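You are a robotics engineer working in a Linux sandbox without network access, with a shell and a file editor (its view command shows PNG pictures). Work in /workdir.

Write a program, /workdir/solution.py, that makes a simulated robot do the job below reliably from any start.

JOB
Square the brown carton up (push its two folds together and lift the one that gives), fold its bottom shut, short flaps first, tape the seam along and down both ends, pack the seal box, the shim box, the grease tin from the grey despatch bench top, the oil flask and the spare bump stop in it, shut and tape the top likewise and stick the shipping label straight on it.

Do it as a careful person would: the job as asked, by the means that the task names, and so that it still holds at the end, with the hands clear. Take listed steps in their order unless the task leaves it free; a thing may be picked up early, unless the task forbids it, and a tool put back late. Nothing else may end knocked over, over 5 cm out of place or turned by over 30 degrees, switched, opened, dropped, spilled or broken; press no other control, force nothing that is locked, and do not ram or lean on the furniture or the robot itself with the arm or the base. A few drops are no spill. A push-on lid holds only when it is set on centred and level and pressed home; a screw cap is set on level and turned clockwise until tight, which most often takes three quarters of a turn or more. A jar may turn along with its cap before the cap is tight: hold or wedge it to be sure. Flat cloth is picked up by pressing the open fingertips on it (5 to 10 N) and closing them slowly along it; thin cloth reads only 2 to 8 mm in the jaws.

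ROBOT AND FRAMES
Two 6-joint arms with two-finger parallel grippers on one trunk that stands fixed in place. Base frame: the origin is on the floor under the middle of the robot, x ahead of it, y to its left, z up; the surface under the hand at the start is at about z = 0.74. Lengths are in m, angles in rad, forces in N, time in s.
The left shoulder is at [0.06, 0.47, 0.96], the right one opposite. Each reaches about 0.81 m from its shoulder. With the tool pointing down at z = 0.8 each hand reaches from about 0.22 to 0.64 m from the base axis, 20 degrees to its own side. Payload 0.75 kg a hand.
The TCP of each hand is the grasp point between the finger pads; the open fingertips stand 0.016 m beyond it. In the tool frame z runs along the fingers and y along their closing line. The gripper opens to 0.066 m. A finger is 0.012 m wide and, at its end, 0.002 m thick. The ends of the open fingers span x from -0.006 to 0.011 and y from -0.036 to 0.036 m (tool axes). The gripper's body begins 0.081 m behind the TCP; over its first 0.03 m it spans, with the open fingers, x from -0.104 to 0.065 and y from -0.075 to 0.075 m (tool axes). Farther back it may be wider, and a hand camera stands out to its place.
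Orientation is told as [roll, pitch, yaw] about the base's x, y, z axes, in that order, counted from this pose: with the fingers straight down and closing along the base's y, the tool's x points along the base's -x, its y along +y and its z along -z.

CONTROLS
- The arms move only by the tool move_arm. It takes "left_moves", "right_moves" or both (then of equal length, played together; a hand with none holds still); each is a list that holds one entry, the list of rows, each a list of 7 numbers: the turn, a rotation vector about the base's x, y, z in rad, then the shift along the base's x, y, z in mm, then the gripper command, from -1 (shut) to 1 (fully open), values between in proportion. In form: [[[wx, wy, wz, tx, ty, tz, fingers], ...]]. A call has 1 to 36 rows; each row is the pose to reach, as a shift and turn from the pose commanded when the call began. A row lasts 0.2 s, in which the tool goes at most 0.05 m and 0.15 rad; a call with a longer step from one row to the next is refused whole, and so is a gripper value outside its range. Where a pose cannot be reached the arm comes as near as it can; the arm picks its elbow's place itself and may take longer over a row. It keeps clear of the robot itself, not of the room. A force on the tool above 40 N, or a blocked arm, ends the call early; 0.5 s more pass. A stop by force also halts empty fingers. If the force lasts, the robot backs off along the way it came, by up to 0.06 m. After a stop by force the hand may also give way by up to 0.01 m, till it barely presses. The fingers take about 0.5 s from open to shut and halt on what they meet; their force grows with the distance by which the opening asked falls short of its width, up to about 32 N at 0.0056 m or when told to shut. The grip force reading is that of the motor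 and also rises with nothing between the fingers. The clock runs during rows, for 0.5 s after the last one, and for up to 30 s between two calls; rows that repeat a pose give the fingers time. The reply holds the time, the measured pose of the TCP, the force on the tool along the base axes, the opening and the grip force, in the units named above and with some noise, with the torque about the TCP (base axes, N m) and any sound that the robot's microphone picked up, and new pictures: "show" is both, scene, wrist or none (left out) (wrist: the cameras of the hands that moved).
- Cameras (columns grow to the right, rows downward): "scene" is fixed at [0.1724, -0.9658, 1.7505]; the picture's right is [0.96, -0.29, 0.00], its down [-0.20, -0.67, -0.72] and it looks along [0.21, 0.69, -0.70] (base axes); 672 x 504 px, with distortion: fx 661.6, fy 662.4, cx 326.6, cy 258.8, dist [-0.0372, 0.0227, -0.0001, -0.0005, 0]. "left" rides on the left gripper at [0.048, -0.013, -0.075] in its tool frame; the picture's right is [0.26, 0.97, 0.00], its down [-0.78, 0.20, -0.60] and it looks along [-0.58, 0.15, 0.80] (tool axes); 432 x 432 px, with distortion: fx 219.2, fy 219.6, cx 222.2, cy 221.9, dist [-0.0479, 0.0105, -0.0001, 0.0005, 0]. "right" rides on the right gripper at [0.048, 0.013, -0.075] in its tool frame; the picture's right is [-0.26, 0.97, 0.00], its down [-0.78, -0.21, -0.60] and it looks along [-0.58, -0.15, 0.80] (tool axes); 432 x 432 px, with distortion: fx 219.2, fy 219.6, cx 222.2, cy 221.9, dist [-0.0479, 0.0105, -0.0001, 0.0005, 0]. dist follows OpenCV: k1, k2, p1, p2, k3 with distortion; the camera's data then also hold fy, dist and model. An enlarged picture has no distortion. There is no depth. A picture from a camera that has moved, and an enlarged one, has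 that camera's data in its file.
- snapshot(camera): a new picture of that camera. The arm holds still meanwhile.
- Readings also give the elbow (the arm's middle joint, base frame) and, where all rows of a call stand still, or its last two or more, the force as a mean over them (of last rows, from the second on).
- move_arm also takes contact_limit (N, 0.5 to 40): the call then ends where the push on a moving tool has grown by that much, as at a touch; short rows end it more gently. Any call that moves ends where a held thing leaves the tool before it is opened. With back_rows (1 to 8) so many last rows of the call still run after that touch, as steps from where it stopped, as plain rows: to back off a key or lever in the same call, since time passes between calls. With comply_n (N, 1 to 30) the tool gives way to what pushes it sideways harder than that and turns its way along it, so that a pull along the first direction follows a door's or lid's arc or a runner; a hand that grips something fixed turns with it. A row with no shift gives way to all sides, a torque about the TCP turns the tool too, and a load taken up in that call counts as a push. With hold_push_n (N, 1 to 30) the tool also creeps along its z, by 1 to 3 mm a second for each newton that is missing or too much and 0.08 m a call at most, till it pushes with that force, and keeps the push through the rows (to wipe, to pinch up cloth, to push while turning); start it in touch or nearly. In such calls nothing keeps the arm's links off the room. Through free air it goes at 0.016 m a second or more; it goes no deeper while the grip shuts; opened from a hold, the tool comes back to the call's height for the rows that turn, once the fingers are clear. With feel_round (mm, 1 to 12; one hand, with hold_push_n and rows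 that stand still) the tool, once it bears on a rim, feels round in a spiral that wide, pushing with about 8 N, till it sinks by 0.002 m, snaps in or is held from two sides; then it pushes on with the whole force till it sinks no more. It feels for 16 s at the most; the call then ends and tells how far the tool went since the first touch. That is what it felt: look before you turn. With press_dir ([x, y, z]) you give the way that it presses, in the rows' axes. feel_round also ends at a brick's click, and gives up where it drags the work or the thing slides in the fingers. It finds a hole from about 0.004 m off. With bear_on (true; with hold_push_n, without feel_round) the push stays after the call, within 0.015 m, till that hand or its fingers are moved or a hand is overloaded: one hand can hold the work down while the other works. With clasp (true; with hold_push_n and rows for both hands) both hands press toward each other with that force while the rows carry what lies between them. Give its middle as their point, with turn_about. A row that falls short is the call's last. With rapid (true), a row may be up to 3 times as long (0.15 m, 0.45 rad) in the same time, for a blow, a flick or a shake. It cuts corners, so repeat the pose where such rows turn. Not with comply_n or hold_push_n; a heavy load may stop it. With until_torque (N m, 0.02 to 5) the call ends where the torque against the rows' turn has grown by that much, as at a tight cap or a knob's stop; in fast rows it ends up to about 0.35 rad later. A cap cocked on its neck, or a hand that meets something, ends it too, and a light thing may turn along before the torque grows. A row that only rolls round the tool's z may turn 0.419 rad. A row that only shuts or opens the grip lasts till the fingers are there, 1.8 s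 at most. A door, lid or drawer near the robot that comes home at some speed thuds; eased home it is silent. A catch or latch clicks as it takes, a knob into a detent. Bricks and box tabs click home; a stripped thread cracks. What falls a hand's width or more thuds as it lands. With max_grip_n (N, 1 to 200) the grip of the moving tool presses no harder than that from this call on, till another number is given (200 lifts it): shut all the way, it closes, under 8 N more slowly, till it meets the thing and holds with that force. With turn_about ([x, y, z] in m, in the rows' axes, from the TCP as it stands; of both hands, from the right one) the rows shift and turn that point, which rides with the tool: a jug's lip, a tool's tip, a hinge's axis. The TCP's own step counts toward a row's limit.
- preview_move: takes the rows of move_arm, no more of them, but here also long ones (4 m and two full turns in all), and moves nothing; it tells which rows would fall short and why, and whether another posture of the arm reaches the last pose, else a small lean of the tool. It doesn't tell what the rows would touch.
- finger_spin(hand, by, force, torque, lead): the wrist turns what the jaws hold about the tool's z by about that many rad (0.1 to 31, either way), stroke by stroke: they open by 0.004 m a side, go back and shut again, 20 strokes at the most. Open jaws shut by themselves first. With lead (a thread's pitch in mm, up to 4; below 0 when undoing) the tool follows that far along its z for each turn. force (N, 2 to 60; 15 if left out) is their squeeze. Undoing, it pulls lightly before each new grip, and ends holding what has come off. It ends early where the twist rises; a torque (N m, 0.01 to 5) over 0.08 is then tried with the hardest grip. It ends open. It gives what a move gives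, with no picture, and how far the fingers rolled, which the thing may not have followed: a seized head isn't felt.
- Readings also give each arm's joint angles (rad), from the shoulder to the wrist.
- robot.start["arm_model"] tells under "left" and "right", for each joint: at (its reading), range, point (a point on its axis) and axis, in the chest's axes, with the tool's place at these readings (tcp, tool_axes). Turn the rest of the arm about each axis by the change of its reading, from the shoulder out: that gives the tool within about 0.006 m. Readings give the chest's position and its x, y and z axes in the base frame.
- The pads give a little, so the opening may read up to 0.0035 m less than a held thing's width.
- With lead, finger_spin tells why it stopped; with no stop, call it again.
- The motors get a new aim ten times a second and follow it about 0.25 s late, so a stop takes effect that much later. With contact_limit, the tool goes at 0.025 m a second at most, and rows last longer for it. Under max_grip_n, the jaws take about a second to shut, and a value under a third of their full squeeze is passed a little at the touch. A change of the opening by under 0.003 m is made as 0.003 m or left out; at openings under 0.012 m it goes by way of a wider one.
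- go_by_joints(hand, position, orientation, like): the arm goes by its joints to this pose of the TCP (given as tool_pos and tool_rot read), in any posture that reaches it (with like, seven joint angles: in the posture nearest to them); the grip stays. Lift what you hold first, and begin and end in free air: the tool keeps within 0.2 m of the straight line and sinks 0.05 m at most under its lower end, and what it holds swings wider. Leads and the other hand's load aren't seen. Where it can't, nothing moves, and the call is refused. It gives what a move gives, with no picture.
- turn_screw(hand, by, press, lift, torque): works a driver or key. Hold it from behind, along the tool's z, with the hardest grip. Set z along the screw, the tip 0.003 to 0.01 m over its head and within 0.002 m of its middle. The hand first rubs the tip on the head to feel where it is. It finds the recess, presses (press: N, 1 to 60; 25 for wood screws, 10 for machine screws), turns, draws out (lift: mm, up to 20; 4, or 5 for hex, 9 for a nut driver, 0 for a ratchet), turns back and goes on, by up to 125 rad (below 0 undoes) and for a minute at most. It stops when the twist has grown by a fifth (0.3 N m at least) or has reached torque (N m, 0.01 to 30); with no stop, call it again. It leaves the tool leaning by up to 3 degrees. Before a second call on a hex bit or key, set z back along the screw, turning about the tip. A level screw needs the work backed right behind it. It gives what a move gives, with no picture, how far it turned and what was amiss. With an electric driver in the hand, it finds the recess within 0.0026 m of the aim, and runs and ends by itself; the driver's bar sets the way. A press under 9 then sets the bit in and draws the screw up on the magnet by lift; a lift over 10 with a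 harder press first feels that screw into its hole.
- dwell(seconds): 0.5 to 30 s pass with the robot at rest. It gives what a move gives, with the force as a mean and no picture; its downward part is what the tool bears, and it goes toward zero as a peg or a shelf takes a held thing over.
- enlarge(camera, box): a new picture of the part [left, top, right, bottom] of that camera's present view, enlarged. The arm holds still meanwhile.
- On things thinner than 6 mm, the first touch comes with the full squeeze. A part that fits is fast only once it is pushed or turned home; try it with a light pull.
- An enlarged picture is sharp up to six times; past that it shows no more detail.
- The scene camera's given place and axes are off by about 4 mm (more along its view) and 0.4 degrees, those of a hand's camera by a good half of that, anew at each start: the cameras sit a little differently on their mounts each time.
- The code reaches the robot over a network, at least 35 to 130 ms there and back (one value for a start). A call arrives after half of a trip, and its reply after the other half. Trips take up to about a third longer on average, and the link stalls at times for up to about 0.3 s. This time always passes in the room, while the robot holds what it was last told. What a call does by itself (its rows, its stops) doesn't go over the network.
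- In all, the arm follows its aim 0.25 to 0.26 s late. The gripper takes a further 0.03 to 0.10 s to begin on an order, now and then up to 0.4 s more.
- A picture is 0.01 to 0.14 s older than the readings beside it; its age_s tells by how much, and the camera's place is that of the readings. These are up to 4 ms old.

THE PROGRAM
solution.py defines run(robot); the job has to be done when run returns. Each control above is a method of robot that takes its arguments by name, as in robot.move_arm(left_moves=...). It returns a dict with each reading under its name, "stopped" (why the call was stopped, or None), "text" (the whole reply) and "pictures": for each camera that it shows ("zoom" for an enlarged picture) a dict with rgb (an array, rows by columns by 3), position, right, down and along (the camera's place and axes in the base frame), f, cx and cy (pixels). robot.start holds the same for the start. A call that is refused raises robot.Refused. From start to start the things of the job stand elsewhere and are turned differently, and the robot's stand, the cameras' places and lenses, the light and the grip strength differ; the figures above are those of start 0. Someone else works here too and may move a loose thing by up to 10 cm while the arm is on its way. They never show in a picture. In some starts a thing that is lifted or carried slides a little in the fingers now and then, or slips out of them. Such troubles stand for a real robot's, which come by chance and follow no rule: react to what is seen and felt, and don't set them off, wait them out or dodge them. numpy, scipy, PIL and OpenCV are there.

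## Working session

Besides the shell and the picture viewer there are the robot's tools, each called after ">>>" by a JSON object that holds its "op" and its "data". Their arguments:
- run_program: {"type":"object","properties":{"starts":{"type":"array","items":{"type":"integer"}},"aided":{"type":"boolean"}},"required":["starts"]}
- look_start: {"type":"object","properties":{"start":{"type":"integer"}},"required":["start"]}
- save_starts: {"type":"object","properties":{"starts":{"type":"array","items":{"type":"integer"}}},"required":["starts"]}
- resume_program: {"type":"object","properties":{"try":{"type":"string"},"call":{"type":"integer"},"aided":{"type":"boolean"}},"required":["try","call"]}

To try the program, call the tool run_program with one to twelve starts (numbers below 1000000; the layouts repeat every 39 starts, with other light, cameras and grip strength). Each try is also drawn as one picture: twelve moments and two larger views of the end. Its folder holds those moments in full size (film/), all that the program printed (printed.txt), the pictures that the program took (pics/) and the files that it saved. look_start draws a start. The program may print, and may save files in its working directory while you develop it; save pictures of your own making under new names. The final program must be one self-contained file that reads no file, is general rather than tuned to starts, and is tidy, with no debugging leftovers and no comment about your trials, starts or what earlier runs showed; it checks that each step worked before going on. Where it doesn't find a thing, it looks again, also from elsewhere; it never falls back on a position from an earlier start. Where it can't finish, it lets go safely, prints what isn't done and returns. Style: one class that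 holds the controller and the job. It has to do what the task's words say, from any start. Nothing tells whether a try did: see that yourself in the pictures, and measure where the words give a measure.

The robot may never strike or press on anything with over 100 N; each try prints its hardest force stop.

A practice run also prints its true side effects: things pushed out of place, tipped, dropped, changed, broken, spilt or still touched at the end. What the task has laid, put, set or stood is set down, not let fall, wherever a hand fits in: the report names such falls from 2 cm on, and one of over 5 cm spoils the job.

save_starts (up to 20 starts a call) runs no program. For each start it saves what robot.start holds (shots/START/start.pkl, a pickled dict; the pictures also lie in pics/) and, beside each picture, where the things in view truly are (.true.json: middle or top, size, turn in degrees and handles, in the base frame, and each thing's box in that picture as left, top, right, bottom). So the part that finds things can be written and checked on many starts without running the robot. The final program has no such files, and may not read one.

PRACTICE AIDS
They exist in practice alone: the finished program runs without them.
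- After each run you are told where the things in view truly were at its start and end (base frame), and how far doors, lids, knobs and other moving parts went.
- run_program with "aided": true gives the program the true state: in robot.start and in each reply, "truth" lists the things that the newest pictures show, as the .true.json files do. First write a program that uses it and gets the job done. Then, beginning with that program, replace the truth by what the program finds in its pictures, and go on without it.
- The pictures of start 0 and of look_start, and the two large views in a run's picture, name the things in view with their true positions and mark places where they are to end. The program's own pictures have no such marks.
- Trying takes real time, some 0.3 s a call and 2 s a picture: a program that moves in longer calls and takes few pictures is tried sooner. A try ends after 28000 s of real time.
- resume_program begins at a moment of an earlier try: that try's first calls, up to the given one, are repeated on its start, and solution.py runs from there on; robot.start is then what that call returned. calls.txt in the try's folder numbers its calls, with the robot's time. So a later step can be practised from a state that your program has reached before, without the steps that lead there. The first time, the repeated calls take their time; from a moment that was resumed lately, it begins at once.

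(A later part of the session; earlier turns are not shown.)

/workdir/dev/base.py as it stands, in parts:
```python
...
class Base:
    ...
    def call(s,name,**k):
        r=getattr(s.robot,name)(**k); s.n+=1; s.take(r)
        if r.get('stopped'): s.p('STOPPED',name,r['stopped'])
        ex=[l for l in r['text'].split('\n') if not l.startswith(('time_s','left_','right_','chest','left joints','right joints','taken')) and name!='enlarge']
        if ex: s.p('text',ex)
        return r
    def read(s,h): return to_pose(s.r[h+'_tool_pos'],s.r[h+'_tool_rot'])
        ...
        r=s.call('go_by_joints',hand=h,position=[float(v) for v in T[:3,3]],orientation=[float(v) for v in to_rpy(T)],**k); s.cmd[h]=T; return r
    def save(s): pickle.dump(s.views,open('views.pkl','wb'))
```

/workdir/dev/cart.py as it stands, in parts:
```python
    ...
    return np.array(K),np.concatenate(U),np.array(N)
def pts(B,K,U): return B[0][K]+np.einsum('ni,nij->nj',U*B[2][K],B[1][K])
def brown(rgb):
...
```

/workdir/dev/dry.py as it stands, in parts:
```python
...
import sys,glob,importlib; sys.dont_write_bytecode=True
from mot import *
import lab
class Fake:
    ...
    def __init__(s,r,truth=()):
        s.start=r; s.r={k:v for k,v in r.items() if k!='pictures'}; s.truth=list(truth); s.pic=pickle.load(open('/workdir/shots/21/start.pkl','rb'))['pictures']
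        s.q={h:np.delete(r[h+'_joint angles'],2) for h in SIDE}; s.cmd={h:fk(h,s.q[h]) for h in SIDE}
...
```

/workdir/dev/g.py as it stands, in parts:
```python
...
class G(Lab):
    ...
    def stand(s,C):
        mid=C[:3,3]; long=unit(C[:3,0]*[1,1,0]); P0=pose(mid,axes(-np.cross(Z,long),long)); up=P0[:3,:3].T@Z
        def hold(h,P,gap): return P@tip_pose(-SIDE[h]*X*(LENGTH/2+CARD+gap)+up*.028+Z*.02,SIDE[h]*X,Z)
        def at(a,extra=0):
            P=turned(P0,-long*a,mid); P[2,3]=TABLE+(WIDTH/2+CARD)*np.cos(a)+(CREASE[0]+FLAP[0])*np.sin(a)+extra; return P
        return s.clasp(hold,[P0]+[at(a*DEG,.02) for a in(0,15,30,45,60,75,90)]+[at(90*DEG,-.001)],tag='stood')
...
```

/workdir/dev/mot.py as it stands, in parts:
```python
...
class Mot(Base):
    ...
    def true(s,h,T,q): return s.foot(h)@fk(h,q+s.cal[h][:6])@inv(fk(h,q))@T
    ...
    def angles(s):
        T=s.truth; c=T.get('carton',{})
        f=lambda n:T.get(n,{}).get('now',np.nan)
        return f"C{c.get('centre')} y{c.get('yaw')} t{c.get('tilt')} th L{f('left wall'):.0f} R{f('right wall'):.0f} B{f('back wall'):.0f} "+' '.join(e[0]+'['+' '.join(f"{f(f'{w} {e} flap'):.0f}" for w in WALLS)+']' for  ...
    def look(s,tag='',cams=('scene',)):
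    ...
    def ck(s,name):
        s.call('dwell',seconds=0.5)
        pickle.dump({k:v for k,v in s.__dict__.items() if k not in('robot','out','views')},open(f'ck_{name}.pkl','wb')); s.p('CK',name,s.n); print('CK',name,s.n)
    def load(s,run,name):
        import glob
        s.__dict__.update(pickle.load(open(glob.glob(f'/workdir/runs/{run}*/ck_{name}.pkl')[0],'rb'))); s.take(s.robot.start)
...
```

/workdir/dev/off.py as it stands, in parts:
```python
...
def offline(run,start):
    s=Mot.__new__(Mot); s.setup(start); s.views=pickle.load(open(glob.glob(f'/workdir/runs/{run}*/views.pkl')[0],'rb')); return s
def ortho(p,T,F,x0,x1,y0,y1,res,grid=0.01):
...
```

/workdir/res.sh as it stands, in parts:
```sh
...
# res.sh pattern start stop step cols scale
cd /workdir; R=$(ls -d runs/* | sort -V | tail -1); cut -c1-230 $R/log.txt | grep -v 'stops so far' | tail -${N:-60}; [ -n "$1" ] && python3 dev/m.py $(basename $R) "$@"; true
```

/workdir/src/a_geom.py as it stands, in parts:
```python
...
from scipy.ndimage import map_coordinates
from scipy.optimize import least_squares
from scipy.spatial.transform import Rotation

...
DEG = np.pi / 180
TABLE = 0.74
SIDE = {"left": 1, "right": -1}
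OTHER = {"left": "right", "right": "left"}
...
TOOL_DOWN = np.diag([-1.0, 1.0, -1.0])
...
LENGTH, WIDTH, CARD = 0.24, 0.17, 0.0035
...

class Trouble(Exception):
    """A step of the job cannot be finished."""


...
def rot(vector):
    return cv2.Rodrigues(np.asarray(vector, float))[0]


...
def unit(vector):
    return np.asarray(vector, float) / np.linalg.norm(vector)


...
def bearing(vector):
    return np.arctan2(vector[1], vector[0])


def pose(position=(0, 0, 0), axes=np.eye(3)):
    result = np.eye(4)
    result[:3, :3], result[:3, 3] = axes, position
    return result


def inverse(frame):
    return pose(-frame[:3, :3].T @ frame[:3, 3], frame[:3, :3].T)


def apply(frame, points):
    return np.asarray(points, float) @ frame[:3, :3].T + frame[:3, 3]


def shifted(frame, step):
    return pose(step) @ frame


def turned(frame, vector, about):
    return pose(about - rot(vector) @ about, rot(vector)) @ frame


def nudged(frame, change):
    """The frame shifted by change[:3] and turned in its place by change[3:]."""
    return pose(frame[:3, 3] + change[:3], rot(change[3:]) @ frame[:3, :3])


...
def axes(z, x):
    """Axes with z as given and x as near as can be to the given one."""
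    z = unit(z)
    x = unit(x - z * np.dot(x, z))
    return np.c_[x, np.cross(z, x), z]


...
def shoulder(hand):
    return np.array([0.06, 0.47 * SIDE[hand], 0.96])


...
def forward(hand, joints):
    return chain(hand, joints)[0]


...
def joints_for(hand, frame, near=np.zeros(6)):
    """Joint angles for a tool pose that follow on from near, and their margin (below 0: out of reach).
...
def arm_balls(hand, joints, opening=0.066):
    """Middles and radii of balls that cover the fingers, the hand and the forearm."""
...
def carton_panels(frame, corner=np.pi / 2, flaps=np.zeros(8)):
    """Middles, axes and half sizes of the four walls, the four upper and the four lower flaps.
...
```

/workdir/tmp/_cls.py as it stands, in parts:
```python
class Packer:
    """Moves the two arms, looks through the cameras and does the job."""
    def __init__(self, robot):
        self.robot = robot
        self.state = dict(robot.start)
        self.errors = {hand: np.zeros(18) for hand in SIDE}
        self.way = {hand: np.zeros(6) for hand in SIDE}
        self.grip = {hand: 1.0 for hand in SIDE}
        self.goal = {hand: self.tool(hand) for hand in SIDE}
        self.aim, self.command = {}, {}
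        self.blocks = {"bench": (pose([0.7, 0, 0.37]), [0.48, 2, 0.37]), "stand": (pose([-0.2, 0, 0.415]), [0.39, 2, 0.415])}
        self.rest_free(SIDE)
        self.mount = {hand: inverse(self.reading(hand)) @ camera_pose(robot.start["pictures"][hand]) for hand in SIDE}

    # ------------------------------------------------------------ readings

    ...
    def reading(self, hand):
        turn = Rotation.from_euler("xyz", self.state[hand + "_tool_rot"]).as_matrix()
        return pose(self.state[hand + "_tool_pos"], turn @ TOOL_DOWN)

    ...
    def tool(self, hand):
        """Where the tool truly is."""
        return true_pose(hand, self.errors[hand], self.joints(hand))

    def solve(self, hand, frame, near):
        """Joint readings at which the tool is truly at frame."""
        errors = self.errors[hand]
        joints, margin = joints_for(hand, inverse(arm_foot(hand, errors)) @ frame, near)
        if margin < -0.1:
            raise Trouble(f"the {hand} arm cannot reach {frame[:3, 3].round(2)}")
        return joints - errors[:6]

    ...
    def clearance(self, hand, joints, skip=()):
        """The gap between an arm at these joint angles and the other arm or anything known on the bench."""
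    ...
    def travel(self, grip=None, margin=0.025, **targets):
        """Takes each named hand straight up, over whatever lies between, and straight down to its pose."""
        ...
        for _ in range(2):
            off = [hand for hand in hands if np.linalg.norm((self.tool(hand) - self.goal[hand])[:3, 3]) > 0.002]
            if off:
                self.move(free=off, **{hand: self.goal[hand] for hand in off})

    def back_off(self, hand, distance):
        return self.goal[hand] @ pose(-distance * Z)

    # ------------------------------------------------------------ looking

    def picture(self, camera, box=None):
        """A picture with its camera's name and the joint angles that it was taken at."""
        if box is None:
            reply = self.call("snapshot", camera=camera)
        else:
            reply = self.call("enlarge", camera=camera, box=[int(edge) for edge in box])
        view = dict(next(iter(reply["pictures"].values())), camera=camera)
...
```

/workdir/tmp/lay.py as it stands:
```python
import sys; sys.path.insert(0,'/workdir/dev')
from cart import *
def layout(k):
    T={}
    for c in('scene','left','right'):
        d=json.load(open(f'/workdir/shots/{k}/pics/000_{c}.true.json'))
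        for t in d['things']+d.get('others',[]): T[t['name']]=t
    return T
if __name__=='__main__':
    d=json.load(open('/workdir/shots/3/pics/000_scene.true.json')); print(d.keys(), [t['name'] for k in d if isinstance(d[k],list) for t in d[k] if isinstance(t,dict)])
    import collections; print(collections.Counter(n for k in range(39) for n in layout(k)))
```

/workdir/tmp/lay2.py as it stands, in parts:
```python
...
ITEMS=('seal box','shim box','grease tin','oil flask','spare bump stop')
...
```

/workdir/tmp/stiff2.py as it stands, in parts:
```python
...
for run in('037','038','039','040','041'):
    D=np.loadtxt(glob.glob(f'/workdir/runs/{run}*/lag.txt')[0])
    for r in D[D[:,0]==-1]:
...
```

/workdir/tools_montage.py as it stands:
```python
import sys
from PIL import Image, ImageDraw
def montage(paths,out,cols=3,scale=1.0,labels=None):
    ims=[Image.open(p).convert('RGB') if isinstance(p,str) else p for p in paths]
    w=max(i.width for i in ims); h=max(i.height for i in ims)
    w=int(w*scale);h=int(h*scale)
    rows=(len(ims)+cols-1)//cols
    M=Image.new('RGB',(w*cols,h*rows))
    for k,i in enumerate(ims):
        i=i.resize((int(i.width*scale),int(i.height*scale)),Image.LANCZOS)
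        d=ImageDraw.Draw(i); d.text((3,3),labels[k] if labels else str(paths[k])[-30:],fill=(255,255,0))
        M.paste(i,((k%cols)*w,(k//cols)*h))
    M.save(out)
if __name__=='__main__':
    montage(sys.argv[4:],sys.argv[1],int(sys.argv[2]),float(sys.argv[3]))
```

View /workdir/tmp/m1.png

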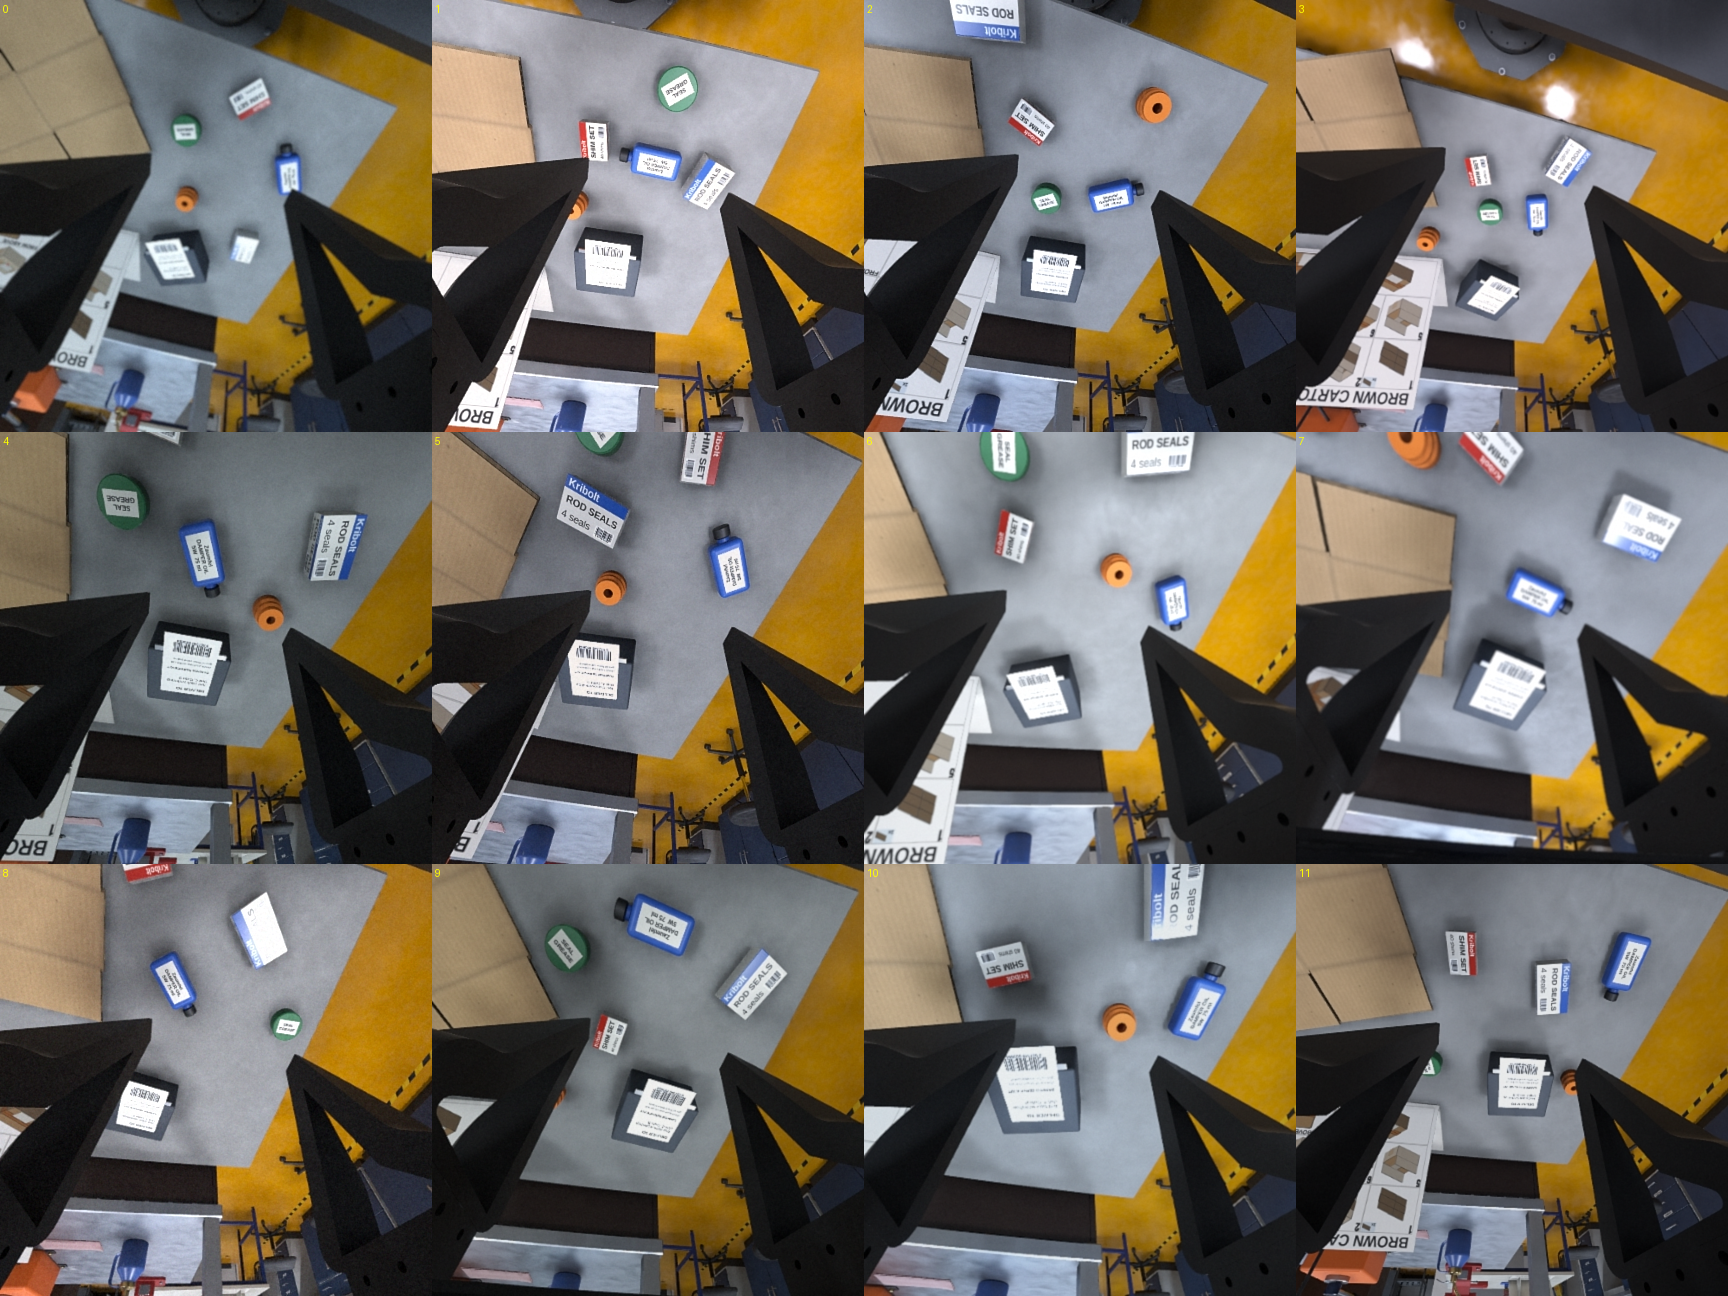

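```bash
cd /workdir; cat > tmp/col.py <<'E'
import sys; sys.path.insert(0,'/workdir/tmp')
from lay2 import *
import collections
S=collections.defaultdict(list)
for k in range(39):
    st=pickle.load(open(f'/workdir/shots/{k}/start.pkl','rb')); L=layout(k)
    for c,p in st['pictures'].items():
        f=p['rgb'].astype(np.float32); v=f.max(2); sat=1-f.min(2)/np.maximum(v,1)
        m=(sat<.25)&(v>np.percentile(v,45))&(v<240); g=np.median(f[m],0); S['gain'].append([g[0]/g[1],g[2]/g[1],g[1]/255])
        h=cv2.cvtColor(cv2.GaussianBlur(f/g,(0,0),1),cv2.COLOR_RGB2HSV); H=(h[...,0]+60)%360-60; Sa=h[...,1]; V=h[...,2]
        def add(n,mask):
            if mask.sum()>30: S[n].append([np.median(H[mask]),np.median(Sa[mask]),np.median(V[mask])])
        d=json.load(open(f'/workdir/shots/{k}/pics/000_{c}.true.json'))
        for t in d['things']:
            if t['name'] in ITEMS+('brown carton','red tape gun'):
                b=np.zeros(v.shape,bool); l,tp,r,bt=t['box']; b[max(tp,0):bt,max(l,0):r]=1
                add(t['name'],b&(Sa>.25)&(V>.3)&((abs(H-30)<20) if t['name'] in('brown carton','spare bump stop') else (abs(H-30)>20)))
        add('floor',(Sa>.75)&(H>32)&(H<60)&(V>.4))
        if c=='right':
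            add('roll',(Sa>.5)&(Sa<.75)&(H>18)&(H<36)&(V>.5)); add('hub',(Sa>.4)&(abs(H)<12)&(V>.6))
for n,v in S.items(): print(n,len(v),*[np.percentile(np.array(v)[:,i],[0,10,50,90,100]).round(2) for i in range(3)])
E
python3 tmp/col.py; python3 - <<'E'
import sys; sys.path.insert(0,'/workdir')
from tools_montage import montage
fs=[f'/workdir/shots/{k}/pics/000_right.png' for k in range(0,24,2)]
montage(fs,'/workdir/tmp/m1.png',4,.9,[f.split('/')[3] for f in fs])
E
```

```text
Traceback (most recent call last):
  File "/workdir/tmp/col.py", line 16, in <module>
    b=np.zeros(v.shape,bool); l,tp,r,bt=t['box']; b[max(tp,0):bt,max(l,0):r]=1
                                        ~^^^^^^^
KeyError: 'box'
```

View /workdir/tmp/m1.png

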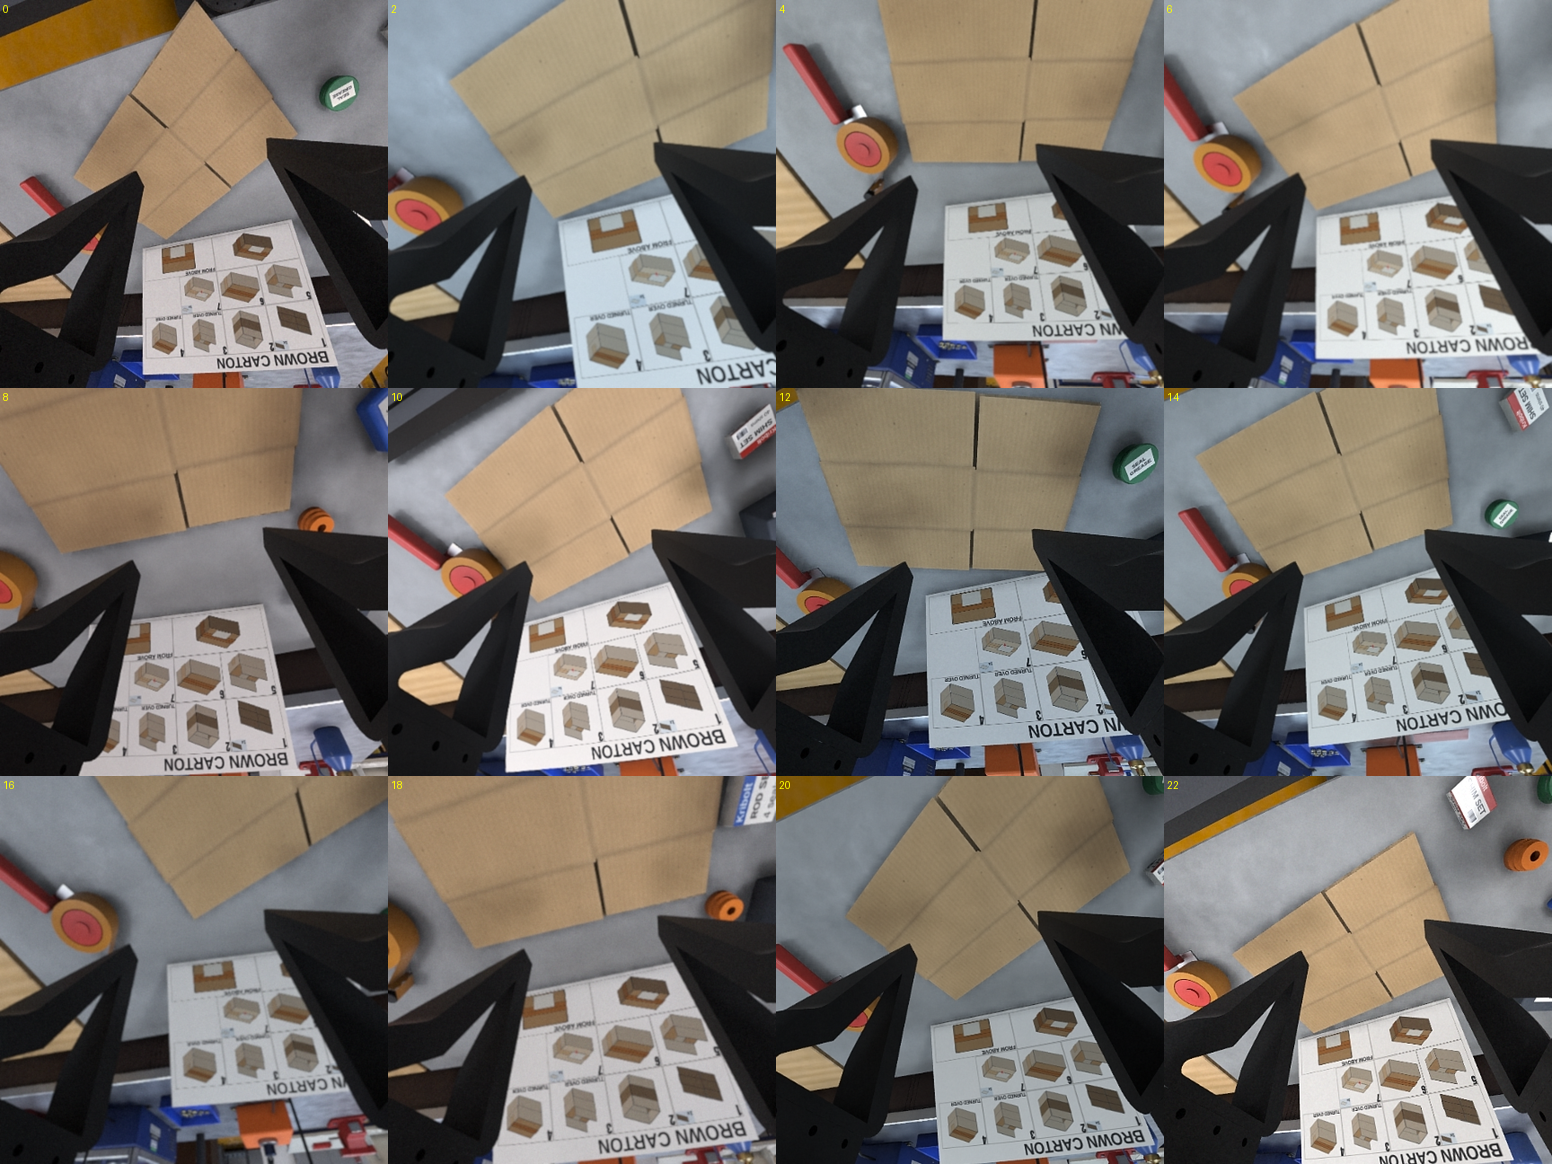

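```bash
cd /workdir; sed -i "s/'red tape gun'):/'red tape gun') and 'box' in t:/" tmp/col.py; python3 tmp/col.py
```

```text
gain 117 [0.91 0.94 0.97 1.02 1.06] [0.97 1.01 1.05 1.09 1.13] [0.46 0.53 0.59 0.69 0.84]
seal box 70 [218.85 220.23 221.79 223.93 225.72] [0.28 0.31 0.37 0.47 0.58] [0.76 0.98 1.17 1.37 1.55]
shim box 76 [ -5.97   2.26   3.48   4.75 222.91] [0.29 0.34 0.41 0.46 0.64] [0.47 0.93 1.12 1.24 1.3 ]
grease tin 86 [137.32 140.43 142.34 144.93 150.59] [0.29 0.32 0.38 0.43 0.46] [0.35 0.46 0.68 0.86 0.96]
oil flask 86 [221.44 222.2  222.94 223.55 225.5 ] [0.36 0.47 0.53 0.6  0.65] [0.49 0.65 1.01 1.13 1.22]
spare bump stop 84 [20.78 22.28 22.98 23.87 26.61] [0.43 0.63 0.72 0.75 0.78] [0.43 0.78 1.02 1.19 1.42]
floor 104 [36.32 37.95 38.88 40.03 44.22] [0.78 0.88 0.91 0.93 0.94] [0.5  0.9  1.11 1.19 1.32]
roll 39 [20.96 27.3  29.23 33.53 34.78] [0.55 0.59 0.64 0.67 0.7 ] [0.61 0.66 0.78 0.99 1.04]
hub 39 [-4.27  0.28  1.91  2.47  2.95] [0.44 0.57 0.62 0.67 0.68] [0.64 0.83 1.02 1.16 1.29]
brown carton 48 [29.72 31.09 32.46 33.29 35.24] [0.32 0.36 0.38 0.39 0.4 ] [0.71 0.85 1.06 1.2  1.31]
red tape gun 2 [1.41 1.48 1.75 2.01 2.08] [0.6  0.6  0.63 0.65 0.66] [1.02 1.03 1.06 1.09 1.1 ]
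```

```bash
cd /workdir
cp src/b_vision.py tmp/b_old.py; cat > src/b_vision.py <<'E'


# ---------------------------------------------------------------- pictures


def arm_foot(hand, errors):
    return shifted(turned(np.eye(4), errors[6:9], shoulder(hand)), errors[9:12])


def true_pose(hand, errors, joints):
    """True tool pose for joint readings. Errors: six joint offsets, the arm's turn and shift, its camera's."""
    return arm_foot(hand, errors) @ forward(hand, joints + errors[:6])


def camera_pose(picture):
    left, _, right = np.linalg.svd(np.array([picture["right"], picture["down"], picture["along"]], float).T)
    return pose(picture["position"], left @ right)


def grey_level(picture):
    """The colour that the grey bench has in this camera."""
    rgb = picture["rgb"].astype(np.float32)
    value = rgb.max(axis=2)
    return np.median(rgb[(rgb.min(axis=2) > 0.75 * value) & (value >= np.percentile(value, 45)) & (value < 245)], axis=0)


def band(value, low, high, soft):
    return np.clip(np.minimum(value - low, high - value) / soft + 0.5, 0, 1)


def make_view(picture, grey):
    """The picture's lens data and, free of distortion, a map of each colour that matters."""
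    lens = np.array([[picture["f"], 0, picture["cx"]], [0, picture["f"], picture["cy"]], [0, 0, 1]])
    rgb = picture["rgb"]
    if "dist" in picture:
        real = lens + np.diag([0, picture["fy"] - picture["f"], 0])
        rgb = cv2.undistort(rgb, real, np.array(picture["dist"], float), None, lens)
    rgb = cv2.GaussianBlur(rgb.astype(np.float32) / grey, (0, 0), 0.7)
    hue, saturation, value = np.moveaxis(cv2.cvtColor(rgb, cv2.COLOR_RGB2HSV), 2, 0)
    hue = (hue + 60) % 360 - 60
    view = {name: band(hue, *hues, 5) * band(saturation, *saturations, 0.1) * band(value, dark, 9, 0.15)
            for name, (hues, saturations, dark) in COLOURS.items()}
    view.update(lens=lens, value=value, warmth=rgb[..., 0] - rgb[..., 2], dark=band(value, -1, 0.6, 0.3),
                light=np.log(cv2.morphologyEx(rgb.min(axis=2), cv2.MORPH_CLOSE, np.ones((5, 5))) + 0.05))
    return view


def project(view, eye, points):
    local = (np.asarray(points, float) - eye[:3, 3]) @ eye[:3, :3]
    return local[..., :2] / np.maximum(local[..., 2:], 1e-3) * view["lens"][0, 0] + view["lens"][:2, 2]


def sample(image, pixels):
    return map_coordinates(image, [pixels[..., 1], pixels[..., 0]], order=1)


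def corners(boxes):
    middles, turns, halves = boxes
    return middles[:, None] + (CUBE * halves[:, None]) @ turns


def silhouette(view, eye, boxes):
    mask = np.zeros(view["value"].shape, np.uint8)
    for pixels in project(view, eye, corners(boxes)):
        hull = cv2.convexHull(np.round(np.clip(pixels, -9000, 9000) * 16).astype(np.int32))
        cv2.fillConvexPoly(mask, hull, 1, shift=4)
    return mask


def box_points(boxes, which, spots):
    middles, turns, halves = boxes
    return middles[which] + np.einsum("ni,nij->nj", spots * halves[which], turns[which])


def outline(view, eye, boxes):
    """Points on the boxes' edges that lie on their common outline: boxes, spots, pixels and normals."""
    which, spots, runs = [], [], []
    for k, half in enumerate(boxes[2]):
        for axis in np.nonzero(half > 0.004)[0]:
            steps = (np.arange(int(half[axis] / 0.005) + 1) + 0.5) / (int(half[axis] / 0.005) + 1) * 2 - 1
            for corner in CUBE[CUBE[:, axis] > 0]:
                spots.append(np.where(np.arange(3) == axis, steps[:, None], corner))
                which += [k] * len(steps)
                runs += [boxes[1][k, axis]] * len(steps)
    which, spots, runs = np.array(which), np.concatenate(spots), np.array(runs)
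    points = box_points(boxes, which, spots)
    pixels = project(view, eye, points)
    normals = (project(view, eye, points + 1e-3 * runs) - pixels)[:, ::-1] * [1, -1]
    normals /= np.linalg.norm(normals, axis=1)[:, None] + 1e-9
    beyond = np.einsum("nci,ni->nc", project(view, eye, corners(boxes))[which] - pixels[:, None], normals)
    normals *= -np.sign(beyond.mean(axis=1))[:, None]
    keep = (np.minimum(beyond.max(axis=1), -beyond.min(axis=1)) < 0.01) & ((points - eye[:3, 3]) @ eye[:3, 2] > 0.03)
    mask = silhouette(view, eye, boxes).astype(np.float32)
    for off in (2, 4):
        keep &= sample(mask, pixels + off * normals) < 0.3
    keep &= sample(view["known"], pixels) > 0.99
    return which[keep], spots[keep], pixels[keep], normals[keep]


def warm_edges(view, pixels, normals, reach):
    """How far along each normal, within reach, a warm colour ends; NaN where it does not."""
    steps = np.arange(-reach - 3, reach + 3.1, 0.5)
    line = pixels[:, None] + normals[:, None] * steps[:, None]
    warmth, known = sample(view["warmth"], line), sample(view["known"], line) > 0.99
    fall = warmth[:, 4:-8] - warmth[:, 8:-4]
    fall *= known[:, :-12] & known[:, 12:] & (warmth[:, :-12] > 0.1) & (warmth[:, 12:] < 0.5 * warmth[:, :-12])
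    weighted = fall / np.maximum(warmth[:, :-12], 0.2) / (1 + 0.7 * (steps[6:-6] / reach) ** 2)
    best = np.clip(weighted.argmax(axis=1), 1, fall.shape[1] - 2)
    before, peak, after = (fall[np.arange(len(best)), best + k] for k in (-1, 0, 1))
    offset = steps[6:-6][best] + np.clip(0.25 * (before - after) / np.minimum(before - 2 * peak + after, -1e-6), -1, 1)
    return np.where((peak > 0.04) & (before > 0) & (after > 0), offset, np.nan)


def fit_outline(views, scene, spread, reaches, start=None):
    """Fits a warm coloured thing's outline to views. scene(x) gives its boxes and the cameras' poses.

    Returns x, whose parts lie about 0 by spread, and the share of the visible outline that fits.
    """
    x, spread = np.zeros(len(spread)) if start is None else np.array(start, float), np.array(spread, float)
    for reach in reaches:
        (boxes, eyes), edges, count = scene(x), [], 0
        for view, eye in zip(views, eyes):
            which, spots, pixels, normals = outline(view, eye, boxes)
            scale = view["lens"][0, 0] / np.linalg.norm(boxes[0].mean(axis=0) - eye[:3, 3])
            offsets = warm_edges(view, pixels, normals, max(2.0, round(reach * scale)))
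            found = np.isfinite(offsets)
            edges.append((which[found], spots[found], (pixels + normals * offsets[:, None])[found], normals[found], scale))
            count += len(found)

        def misfit(guess):
            boxes, eyes = scene(guess)
            return np.concatenate([((project(view, eye, box_points(boxes, which, spots)) - pixels) * normals).sum(axis=1) / scale
                                   for view, eye, (which, spots, pixels, normals, scale) in zip(views, eyes, edges)])

        for _ in range(3):
            gaps = misfit(x)
            slopes = np.array([misfit(x + step) - gaps for step in np.diag(1e-3 * spread)]).T / 1e-3
            weights = 1 / (1 + (4 * gaps / reach) ** 2) / (0.6 * reach) ** 2
            normal = slopes.T @ (weights[:, None] * slopes) + np.eye(len(x))
            x -= spread * np.linalg.solve(normal, slopes.T @ (weights * gaps) + x / spread)
    return x, np.sum(np.abs(misfit(x)) < 0.002) / max(count, 20)


def from_above(views, eyes, names, height, low, high, step):
    """The views' mean of each named map on a level plane; rows run along x and columns along y."""
    grid = np.stack(np.meshgrid(*[np.arange(a, b, step) for a, b in zip(low, high)], [height], indexing="ij"), -1)[:, :, 0]
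    sums, total = np.zeros((len(names), *grid.shape[:2]), np.float32), np.zeros(grid.shape[:2], np.float32)
    for view, eye in zip(views, eyes):
        pixels = project(view, eye, grid).astype(np.float32)
        distance = np.linalg.norm(grid - eye[:3, 3], axis=2)
        weight = cv2.remap(view["known"], pixels, None, cv2.INTER_LINEAR) * ((eye[2, 3] - height) / distance) ** 4
        weight *= np.minimum(view["lens"][0, 0] / distance / 1000, 1.5) ** 2
        sums += [weight * cv2.remap(view[name], pixels, None, cv2.INTER_LINEAR) for name in names]
        total += weight
    return dict(zip(names, sums / (total + 1e-4))), grid, total


def patch(shape, points):
    """Which points lie in a disc (x, y, radius) or a rectangle (x, y, half length, half width)."""
    local = points - shape[:2]
    return np.linalg.norm(local, axis=-1) < shape[2] if len(shape) == 3 else (np.abs(local) < shape[2:]).all(axis=-1)


def match(maps, grid, pattern, angles):
    """The best place for a pattern in maps from above: its score and its frame.

    A pattern's parts each name a map, a weight, a shape and perhaps a hole in that shape.
    """
    step = grid[1, 0, 0] - grid[0, 0, 0]
    size = max(np.linalg.norm(shape[:2]) + np.linalg.norm(shape[2:]) for _, _, shape, *_ in pattern)
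    line = step * np.arange(-int(size / step), int(size / step) + 1)
    best = -np.inf, None
    for angle in angles:
        points = np.stack(np.meshgrid(line, line, indexing="ij"), -1) @ rot(Z * angle)[:2, :2]
        kernels = {}
        for name, weight, shape, *holes in pattern:
            part = patch(np.array(shape), points) & ~np.any([patch(np.array(hole), points) for hole in holes], axis=0)
            kernels[name] = kernels.get(name, 0) + weight * part / part.sum()
        score = sum(cv2.filter2D(maps[name], -1, kernel, borderType=cv2.BORDER_REPLICATE) for name, kernel in kernels.items())
        if score.max() > best[0]:
            best = score.max(), pose(grid[np.unravel_index(score.argmax(), score.shape)], rot(Z * angle))
    return best
E
python3 - <<'E'
p='src/a_geom.py'; t=open(p).read()
t=t.replace('''

class Trouble''','''
# Ranges of hue and saturation, and the least brightness against the bench.
COLOURS = {"card": ((24, 42), (0.2, 0.52), 0.15), "tape": ((20, 35.5), (0.53, 0.84), 0.3),
           "orange": ((13, 28), (0.5, 2), 0.3), "red": ((-14, 11), (0.22, 2), 0.4), "green": ((120, 165), (0.17, 2), 0.25),
           "blue": ((208, 236), (0.2, 2), 0.6), "grey": ((-99, 399), (-1, 0.14), 0.66)}


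class Trouble''')
t=t.replace('''TABLE = 0.74
''','''CUBE = np.array(list(np.ndindex(2, 2, 2))) * 2.0 - 1
TABLE = 0.74
''')
t=t.replace("from scipy.optimize import least_squares\n","")
t+='''

def lying(fold, corner):
    """The carton's frame when it lies on a long wall whose left fold is at this frame on the bench."""
    return fold @ pose([(LENGTH + WIDTH * np.cos(corner)) / 2, 0, CARD + WIDTH / 2 * np.sin(corner)], np.c_[X, Z, -Y])


def slid(frame, change):
    """The frame shifted over the bench by change[:2] and turned about the upright by change[2]."""
    return nudged(frame, np.r_[change[:2], 0, 0, 0, change[2]])
'''
open(p,'w').write(t)
p='src/c_motion.py'; t=open(p).read()
t=t[:t.index('    # ------------------------------------------------------------ looking')].rstrip()+'\n'
t=t.replace("self.errors = {hand: np.zeros(18) for hand in SIDE}","self.errors = {camera: np.zeros(18) for camera in CAMERAS}")
t=t.replace('''robot.start["pictures"][hand]) for hand in SIDE}
''','''robot.start["pictures"][hand]) for hand in SIDE}
        self.grey = {camera: grey_level(robot.start["pictures"][camera]) for camera in CAMERAS}
''')
open(p,'w').write(t)
p='src/a_geom.py'; t=open(p).read()
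t=t.replace('OTHER =','CAMERAS = ("left", "right", "scene")\nOTHER =',1)
open(p,'w').write(t)
p='dev/lab.py'; t=open(p).read()
t=t.replace("import glob,","from scipy.optimize import least_squares\nimport glob,")
open(p,'w').write(t)
E
cat > src/d_look.py <<'E'

    # ------------------------------------------------------------ looking

    def picture(self, camera, box=None):
        """A view through a camera, with the parts that the arms hide marked as not known."""
        if box is None:
            reply = self.call("snapshot", camera=camera)
        else:
            reply = self.call("enlarge", camera=camera, box=[int(edge) for edge in box])
        picture = next(iter(reply["pictures"].values()))
        view = dict(make_view(picture, self.grey[camera]), camera=camera, mount=camera_pose(picture))
        if camera in SIDE:
            view.update(joints=self.joints(camera), mount=inverse(self.reading(camera)) @ view["mount"])
        eye, hidden = self.eye(view), np.zeros(view["value"].shape, np.uint8)
        for hand in SIDE:
            middles, radii = arm_balls(hand, self.joints(hand))
            for middle, radius in zip(middles, radii):
                depth = (middle - eye[:3, 3]) @ eye[:3, 2]
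                if depth > 0.02 and (hand != camera or radius < 0.03 and depth < 0.11):
                    size = (radius + (0.004 if hand == camera else 0.015)) / depth * view["lens"][0, 0]
                    cv2.circle(hidden, np.clip(project(view, eye, middle), -9000, 9000).astype(int).tolist(), int(size), 1, -1)
        hidden &= view["value"] < 0.7
        view["known"] = 1 - cv2.dilate(hidden, np.ones((5, 5))).astype(np.float32)
        return view

    def eye(self, view, errors=None):
        """Where the view's camera truly was."""
        camera = view["camera"]
        errors = (errors or self.errors)[camera]
        mount = nudged(view["mount"], errors[12:])
        return true_pose(camera, errors, view["joints"]) @ mount if camera in SIDE else mount

    def above(self, views, names, height, low, high, step):
        return from_above(views, [self.eye(view) for view in views], names, height, low, high, step)

    def facing(self, hand, place, target, roll=0.0):
        """Tool pose with the hand's camera at place and target in the part of its picture that the fingers leave free."""
        mount = self.mount[hand]
        sight = axes(mount[:3, :3] @ [0, -0.4, 1], X)
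        home = unit((shoulder(hand) - place) * [1, 1, 0])
        turn = axes(np.asarray(target) - place, rot(Z * roll) @ home - 0.3 * Z) @ sight.T
        return pose(place - turn @ mount[:3, 3], turn)

    def viewpoints(self, hand, target, places, rolls=(0, 0.6, -0.6, 1.2, -1.2)):
        """Those poses for a look at target from these places that the arm can take in free air."""
        for place in places:
            for roll in rolls:
                frame = self.facing(hand, np.array(place, float), target, roll)
                joints, margin = joints_for(hand, frame)
                if margin > 0.12 and self.clearance(hand, joints) > 0.035:
                    yield frame

    def look(self, hand, target, places):
        """A view of target from the first of these places that the hand can get to, as a list."""
        for frame in self.viewpoints(hand, target, places):
            self.travel(**{hand: frame})
            return [self.picture(hand)]
        return []

    def withdraw(self, *hands):
        """Takes hands up and to their own sides."""
        self.travel(**{hand: pose([0.26, 0.36 * SIDE[hand] - 0.12, 1.06], TOOL_DOWN) for hand in hands})

    def calibrate(self):
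        """Finds the flat carton and, from views of it in many postures, how the arms and cameras truly stand."""
        views = []
        for hand, y in (("right", -0.3), ("left", 0.0)):
            views += self.look(hand, [0.42, y / 2 - 0.15, TABLE], [(0.3, y, 1.2), (0.25, y + 0.1 * SIDE[hand], 1.2)])
            self.withdraw(hand)
        views.append(self.picture("scene"))
        maps, grid, _ = self.above(views, ["card"], TABLE + 0.007, (0.05, -0.75), (0.8, 0.25), 0.005)
        score, fold = match(maps, grid, BLANK, np.arange(-170, -9, 4) * DEG)
        if score < 0.4:
            raise Trouble("the flat carton was not found")
        middle, fold = fold[:3, 3], fold @ pose([-(LENGTH + WIDTH) / 2, 0, -0.007])
        chance = np.random.default_rng(0)
        for hand in ("right", "left"):
            places = middle + chance.uniform([-0.28, -0.3, 0.22], [0.06, 0.36, 0.42], (150, 3))
            frames = list(self.viewpoints(hand, middle, places, (-1.3, -0.6, 0, 0.6, 1.3)))
            postures = np.array([joints_for(hand, frame)[0] for frame in frames]) * [2, 2, 2, 1, 1, 0.7]
            nearest, chosen = np.linalg.norm(postures - postures.mean(axis=0), axis=1), []
            for _ in range(7):
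                chosen.append(nearest.argmax())
                nearest = np.minimum(nearest, np.linalg.norm(postures - postures[chosen[-1]], axis=1))
            for k in sorted(chosen, key=lambda k: postures[k, 5]):
                self.travel(**{hand: frames[k]})
                views.append(self.picture(hand))
            self.withdraw(hand)

        def errors(x):
            return {"left": x[4:22], "right": x[22:40], "scene": np.r_[np.zeros(12), x[40:]]}

        def scene(x):
            corner = 2 * DEG + x[3]
            return carton_panels(lying(slid(fold, x), corner), corner), [self.eye(view, errors(x)) for view in views]

        arm = [0.012] * 3 + [0.05] * 3 + [0.007] * 3 + [0.01] * 3 + [0.003] * 3 + [0.005] * 3
        spread = [0.05, 0.05, 0.2, 0.004] + arm + arm + [0.005] * 3 + [0.007] * 3
        x, share = fit_outline(views, scene, spread, (0.06, 0.04, 0.02, 0.01, 0.005, 0.003, 0.002))
        if share < 0.5:
            raise Trouble("the cameras' views of the flat carton do not agree")
        self.errors, self.fold = errors(x), slid(fold, x)
        self.goal = {hand: self.tool(hand) for hand in SIDE}
        return views, share
E
python3 - <<'E'
p='src/a_geom.py'; t=open(p).read()
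t=t.replace('''

class Trouble''','''BLANK = [("card", 1, (0, 0, 0.205, 0.136)), ("card", -0.7, (0, 0, 0.245, 0.176), (0, 0, 0.205, 0.136))]


class Trouble''').replace("0.66)}\nBLANK","0.66)}\n\nBLANK")
open(p,'w').write(t)
E
cat > dev/lab.py <<'E'
"""dev wrapper round src/*: logging, truth, checkpoints"""
from scipy.optimize import least_squares
import glob,pickle,os,sys,json,time
for _f in sorted(glob.glob('/workdir/src/*.py')):
    if os.path.basename(_f)[0] in 'ab': exec(compile(open(_f).read(),_f,'exec'))
_fs=[f for f in sorted(glob.glob('/workdir/src/*.py')) if os.path.basename(f)[0] not in 'abz']
_t=''.join(open(f).read() for f in _fs); open('/workdir/tmp/_cls.py','w').write(_t); exec(compile(_t,'/workdir/tmp/_cls.py','exec'))
np.set_printoptions(precision=3,suppress=True,linewidth=200)
WALLS=('front','right','back','left')
NOSAVE=('robot','out','views','raw')
class Lab(Packer):
    def __init__(s,robot,resume=None):
        s.robot=robot; s.out=open('log.txt','w'); s.views=[]
        if resume:
            s.__dict__.update(pickle.load(open(glob.glob(f'/workdir/runs/{resume[0]}*/ck_{resume[1]}.pkl')[0],'rb'))); s.state.update(robot.start); return
        super().__init__(robot); s.n=0; s.truth={}; s.true_flaps=np.zeros(8); s.take(robot.start)
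    def dry(s): return 'Fake' in str(s.robot)
    def p(s,*a): print(f'[{s.n} {s.state.get("time_s"):.0f}]',*a,file=s.out,flush=True)
    def take(s,r):
        s.fresh={t['name'].replace('brown carton ','').replace('brown ',''):t for t in r.get('truth',[]) or []}; s.truth.update(s.fresh)
    def call(s,name,**k):
        r=super().call(name,**k); s.n+=1; s.take(r); s.raw=r
        ex=[l[:160] for l in r['text'].split('\n') if not l.startswith(('time_s','left_','right_','chest','left joints','right joints','taken','stops so')) and name!='enlarge']
        if ex: s.p('text',ex)
        return r
    def picture(s,camera,box=None):
        v=super().picture(camera,box); v['n']=s.n
        s.views.append(dict(n=s.n,camera=camera,box=box,picture=next(iter(s.raw['pictures'].values())),state={k:a for k,a in s.state.items() if k not in('pictures','text','truth')},truth=s.fresh,tag=getattr(s,'tag',''))); return v
    def st(s,*a,hands=SIDE):
        s.p(*a,*[f"{h[0].upper()} {s.tool(h)[:3,3]} e{((s.tool(h)-s.goal[h])[:3,3]*1e3).round(0)} F{np.round(s.state[h+'_force']).astype(int)} o{s.state[h+'_opening']:.4f}" for h in hands])
    def true_carton(s):
        """frame with z to the bottom flaps, corner angle, flaps (bottom, top)"""
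        T=s.truth; th=[T[w]['now'] if w!='back wall' else 180-T[w]['now'] for w in('left wall','right wall','back wall') if w in T]; th=np.mean(th)*DEG if th else np.pi/2
        names=['carton','right wall','back wall','left wall']+[f'{w} {e} flap' for e in('bottom','top') for w in WALLS]
        for k,n in enumerate(names[4:]):
            if n in T: s.true_flaps[k]=T[n]['now']*DEG
        M=carton_panels(np.eye(4),th,s.true_flaps)[0]; K=[k for k,n in enumerate(names) if n in T]
        if len(K)<3: return None,th,s.true_flaps
        A=M[K]; B=np.array([T[names[k]]['centre'] for k in K]); R=Rotation.align_vectors(B-B.mean(0),A-A.mean(0))[0].as_matrix()
        return pose(B.mean(0)-R@A.mean(0),R),th,s.true_flaps.copy()
    def tell(s,tag='',cams=('scene',)):
        if cams: s.truth={}
        for c in cams: s.picture(c)
        C,th,f=s.true_carton(); T=s.truth; fl=' '.join(e[0]+'['+' '.join(f"{T[f'{w} {e} flap']['now']:.0f}" if f'{w} {e} flap' in T else '?' for w in WALLS)+']' for e in('bottom','top'))
        s.p(tag,*(() if C is None else ('TRUE',C[:3,3],f'{bearing(C[:3,0])/DEG:.1f}','z',C[:3,2].round(2))),f'th{th/DEG:.0f}',fl); return C,th,f
    def ck(s,name):
        s.call('dwell',seconds=0.5); d={k:v for k,v in s.__dict__.items() if k not in NOSAVE}; d['state']={k:v for k,v in s.state.items() if k!='pictures'}
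        pickle.dump(d,open(f'ck_{name}.pkl','wb')); s.p('CK',name,s.n)
    def save(s): pickle.dump(dict(views=s.views,**{k:v for k,v in s.__dict__.items() if k in('errors','grey','mount','fold')}),open('views.pkl','wb'))
class Replay(Lab):
    """offline access to the pictures of a run"""
    def __init__(s,run):
        s.dir=glob.glob(f'/workdir/runs/{run}')[0]; d=pickle.load(open(s.dir+'/views.pkl','rb')); s.saved=d.pop('views'); s.__dict__.update(d); s.n=0; s.out=sys.stdout; s.truth={}; s.true_flaps=np.zeros(8)
        for v in s.saved: s.truth.update(v['truth'])
    def call(s,name,**k): return dict(pictures={'x':s.cur['picture']})
    def get(s,v):
        s.cur=v; s.state=v['state']; w=Packer.picture(s,v['camera']); w.update(n=v['n'],raw=v); return w
def rgb_of(view):
    p=view['raw']['picture']; L=view['lens']
    return cv2.undistort(p['rgb'],L+np.diag([0,p['fy']-p['f'],0]),np.array(p['dist'],float),None,L) if 'dist' in p else p['rgb'].copy()
def sheet(ims,cols,path='/workdir/tmp/m1.png',scale=1.):
    ims=[cv2.resize(i,None,fx=scale,fy=scale,interpolation=cv2.INTER_AREA) for i in ims]
    h=max(i.shape[0] for i in ims); w=max(i.shape[1] for i in ims); M=np.zeros((h*-(-len(ims)//cols),w*cols,3),np.uint8)
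    for k,i in enumerate(ims): M[k//cols*h:k//cols*h+i.shape[0],k%cols*w:k%cols*w+i.shape[1]]=i if i.ndim==3 else i[...,None]
    cv2.imwrite(path,M[...,::-1])
def overlay(s,view,boxes):
    im=rgb_of(view); im[view['known']<.5]=im[view['known']<.5]//2+np.uint8([0,0,70])
    if boxes is not None:
        w,sp,px,n=outline(view,s.eye(view),boxes); o=warm_edges(view,px,n,2.)
        for u,k in zip(px,o): cv2.circle(im,np.round(u).astype(int).tolist(),1,(0,255,0) if np.isfinite(k) else (255,0,255),-1)
    return im
E
cat > dev/h1.py <<'E'
from lab import *
def run(robot):
    s=Lab(robot); s.blocks['board']=(pose([.53,-.15,TABLE],rot(Y*36*DEG))@pose([.15,0,.165]),[.15,.45,.165]); s.blocks['low']=(pose([.45,-.2,TABLE]),[.3,.7,.085])
    try:
        t=time.time(); v,share=s.calibrate(); s.p('share',share,'fold',s.fold[:3,3],bearing(s.fold[:3,0])/DEG,time.time()-t); s.tell('',())
        c=s.truth.get('carton'); s.p(c and (apply(s.fold,[.12,0,0])-c['centre'],c['yaw']))
        for k in CAMERAS: s.p(k,(s.errors[k]*1e3).round(1))
    except Trouble as e: s.p('TROUBLE',e)
    for h,tg,pl in(('left',[.33,.2,TABLE],[(.27,.2,1.15)]),('left',[.55,.15,TABLE],[(.45,.15,1.12),(.4,.15,1.15)]),('left',[.35,0,TABLE],[(.3,.05,1.15)]),('right',[.42,-.6,TABLE],[(.36,-.58,1.15)])):
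        s.look(h,tg,pl)
    s.save()
E
sed -i 's/^from mot import \*/from base import */; s/shots\/21\/start.pkl/shots\/{sys.argv[2] if len(sys.argv)==3 else 21}\/start.pkl/; s/open(.\/workdir\/shots\/{sys.argv\[2\] if/open(f'"'"'\/workdir\/shots\/{sys.argv[2] if/' dev/dry.py; head -9 dev/dry.py; cd dev; time python3 dry.py h1 21; cat ../tmp/log.txt
```

```text
"""dry run: python3 dry.py eN [run ck | start]  - kinematics only"""
import sys,glob,importlib; sys.dont_write_bytecode=True
from base import *
import lab
class Fake:
    class Refused(Exception): pass
    def __init__(s,r,truth=()):
        s.start=r; s.r={k:v for k,v in r.items() if k!='pictures'}; s.truth=list(truth); s.pic=pickle.load(open(f'/workdir/shots/{sys.argv[2] if len(sys.argv)==3 else 21}/start.pkl','rb'))['pictures']
        s.q={h:np.delete(r[h+'_joint angles'],2) for h in SIDE}; s.cmd={h:fk(h,s.q[h]) for h in SIDE}
dry ok 83.4
[37 75] share 0.5992798353909465 fold [0.364 0.051 0.74 ] -89.92037501555288 4.665325164794922
[37 75]  TRUE [ 0.37  -0.15   0.747] -90.0 z [-1. -0. -0.] th2 b[0 ? 0 0] t[0 ? 0 0]
[37 75] (array([-0.006, -0.004, -0.002]), -90.0)
[37 75] left [ -8.9  10.5  -1.6  -1.    1.1 -30.4   5.   -2.6   3.   12.2  17.3   5.   -2.3  -1.2  -1.1  -3.3   0.6   2.4]
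[37 75] right [  5.7  -0.1  -0.   -0.   -0.   -0.2  12.2 -15.4   1.9   1.5  -8.4 -13.1   0.   -0.    0.   -0.   -0.1   0. ]
[37 75] scene [ 0.   0.   0.   0.   0.   0.   0.   0.   0.   0.   0.   0.  -3.3 -2.2 -6.3 -2.1  6.1  2.8]
real	0m5.747s
user	0m7.295s
sys	0m0.436s
```

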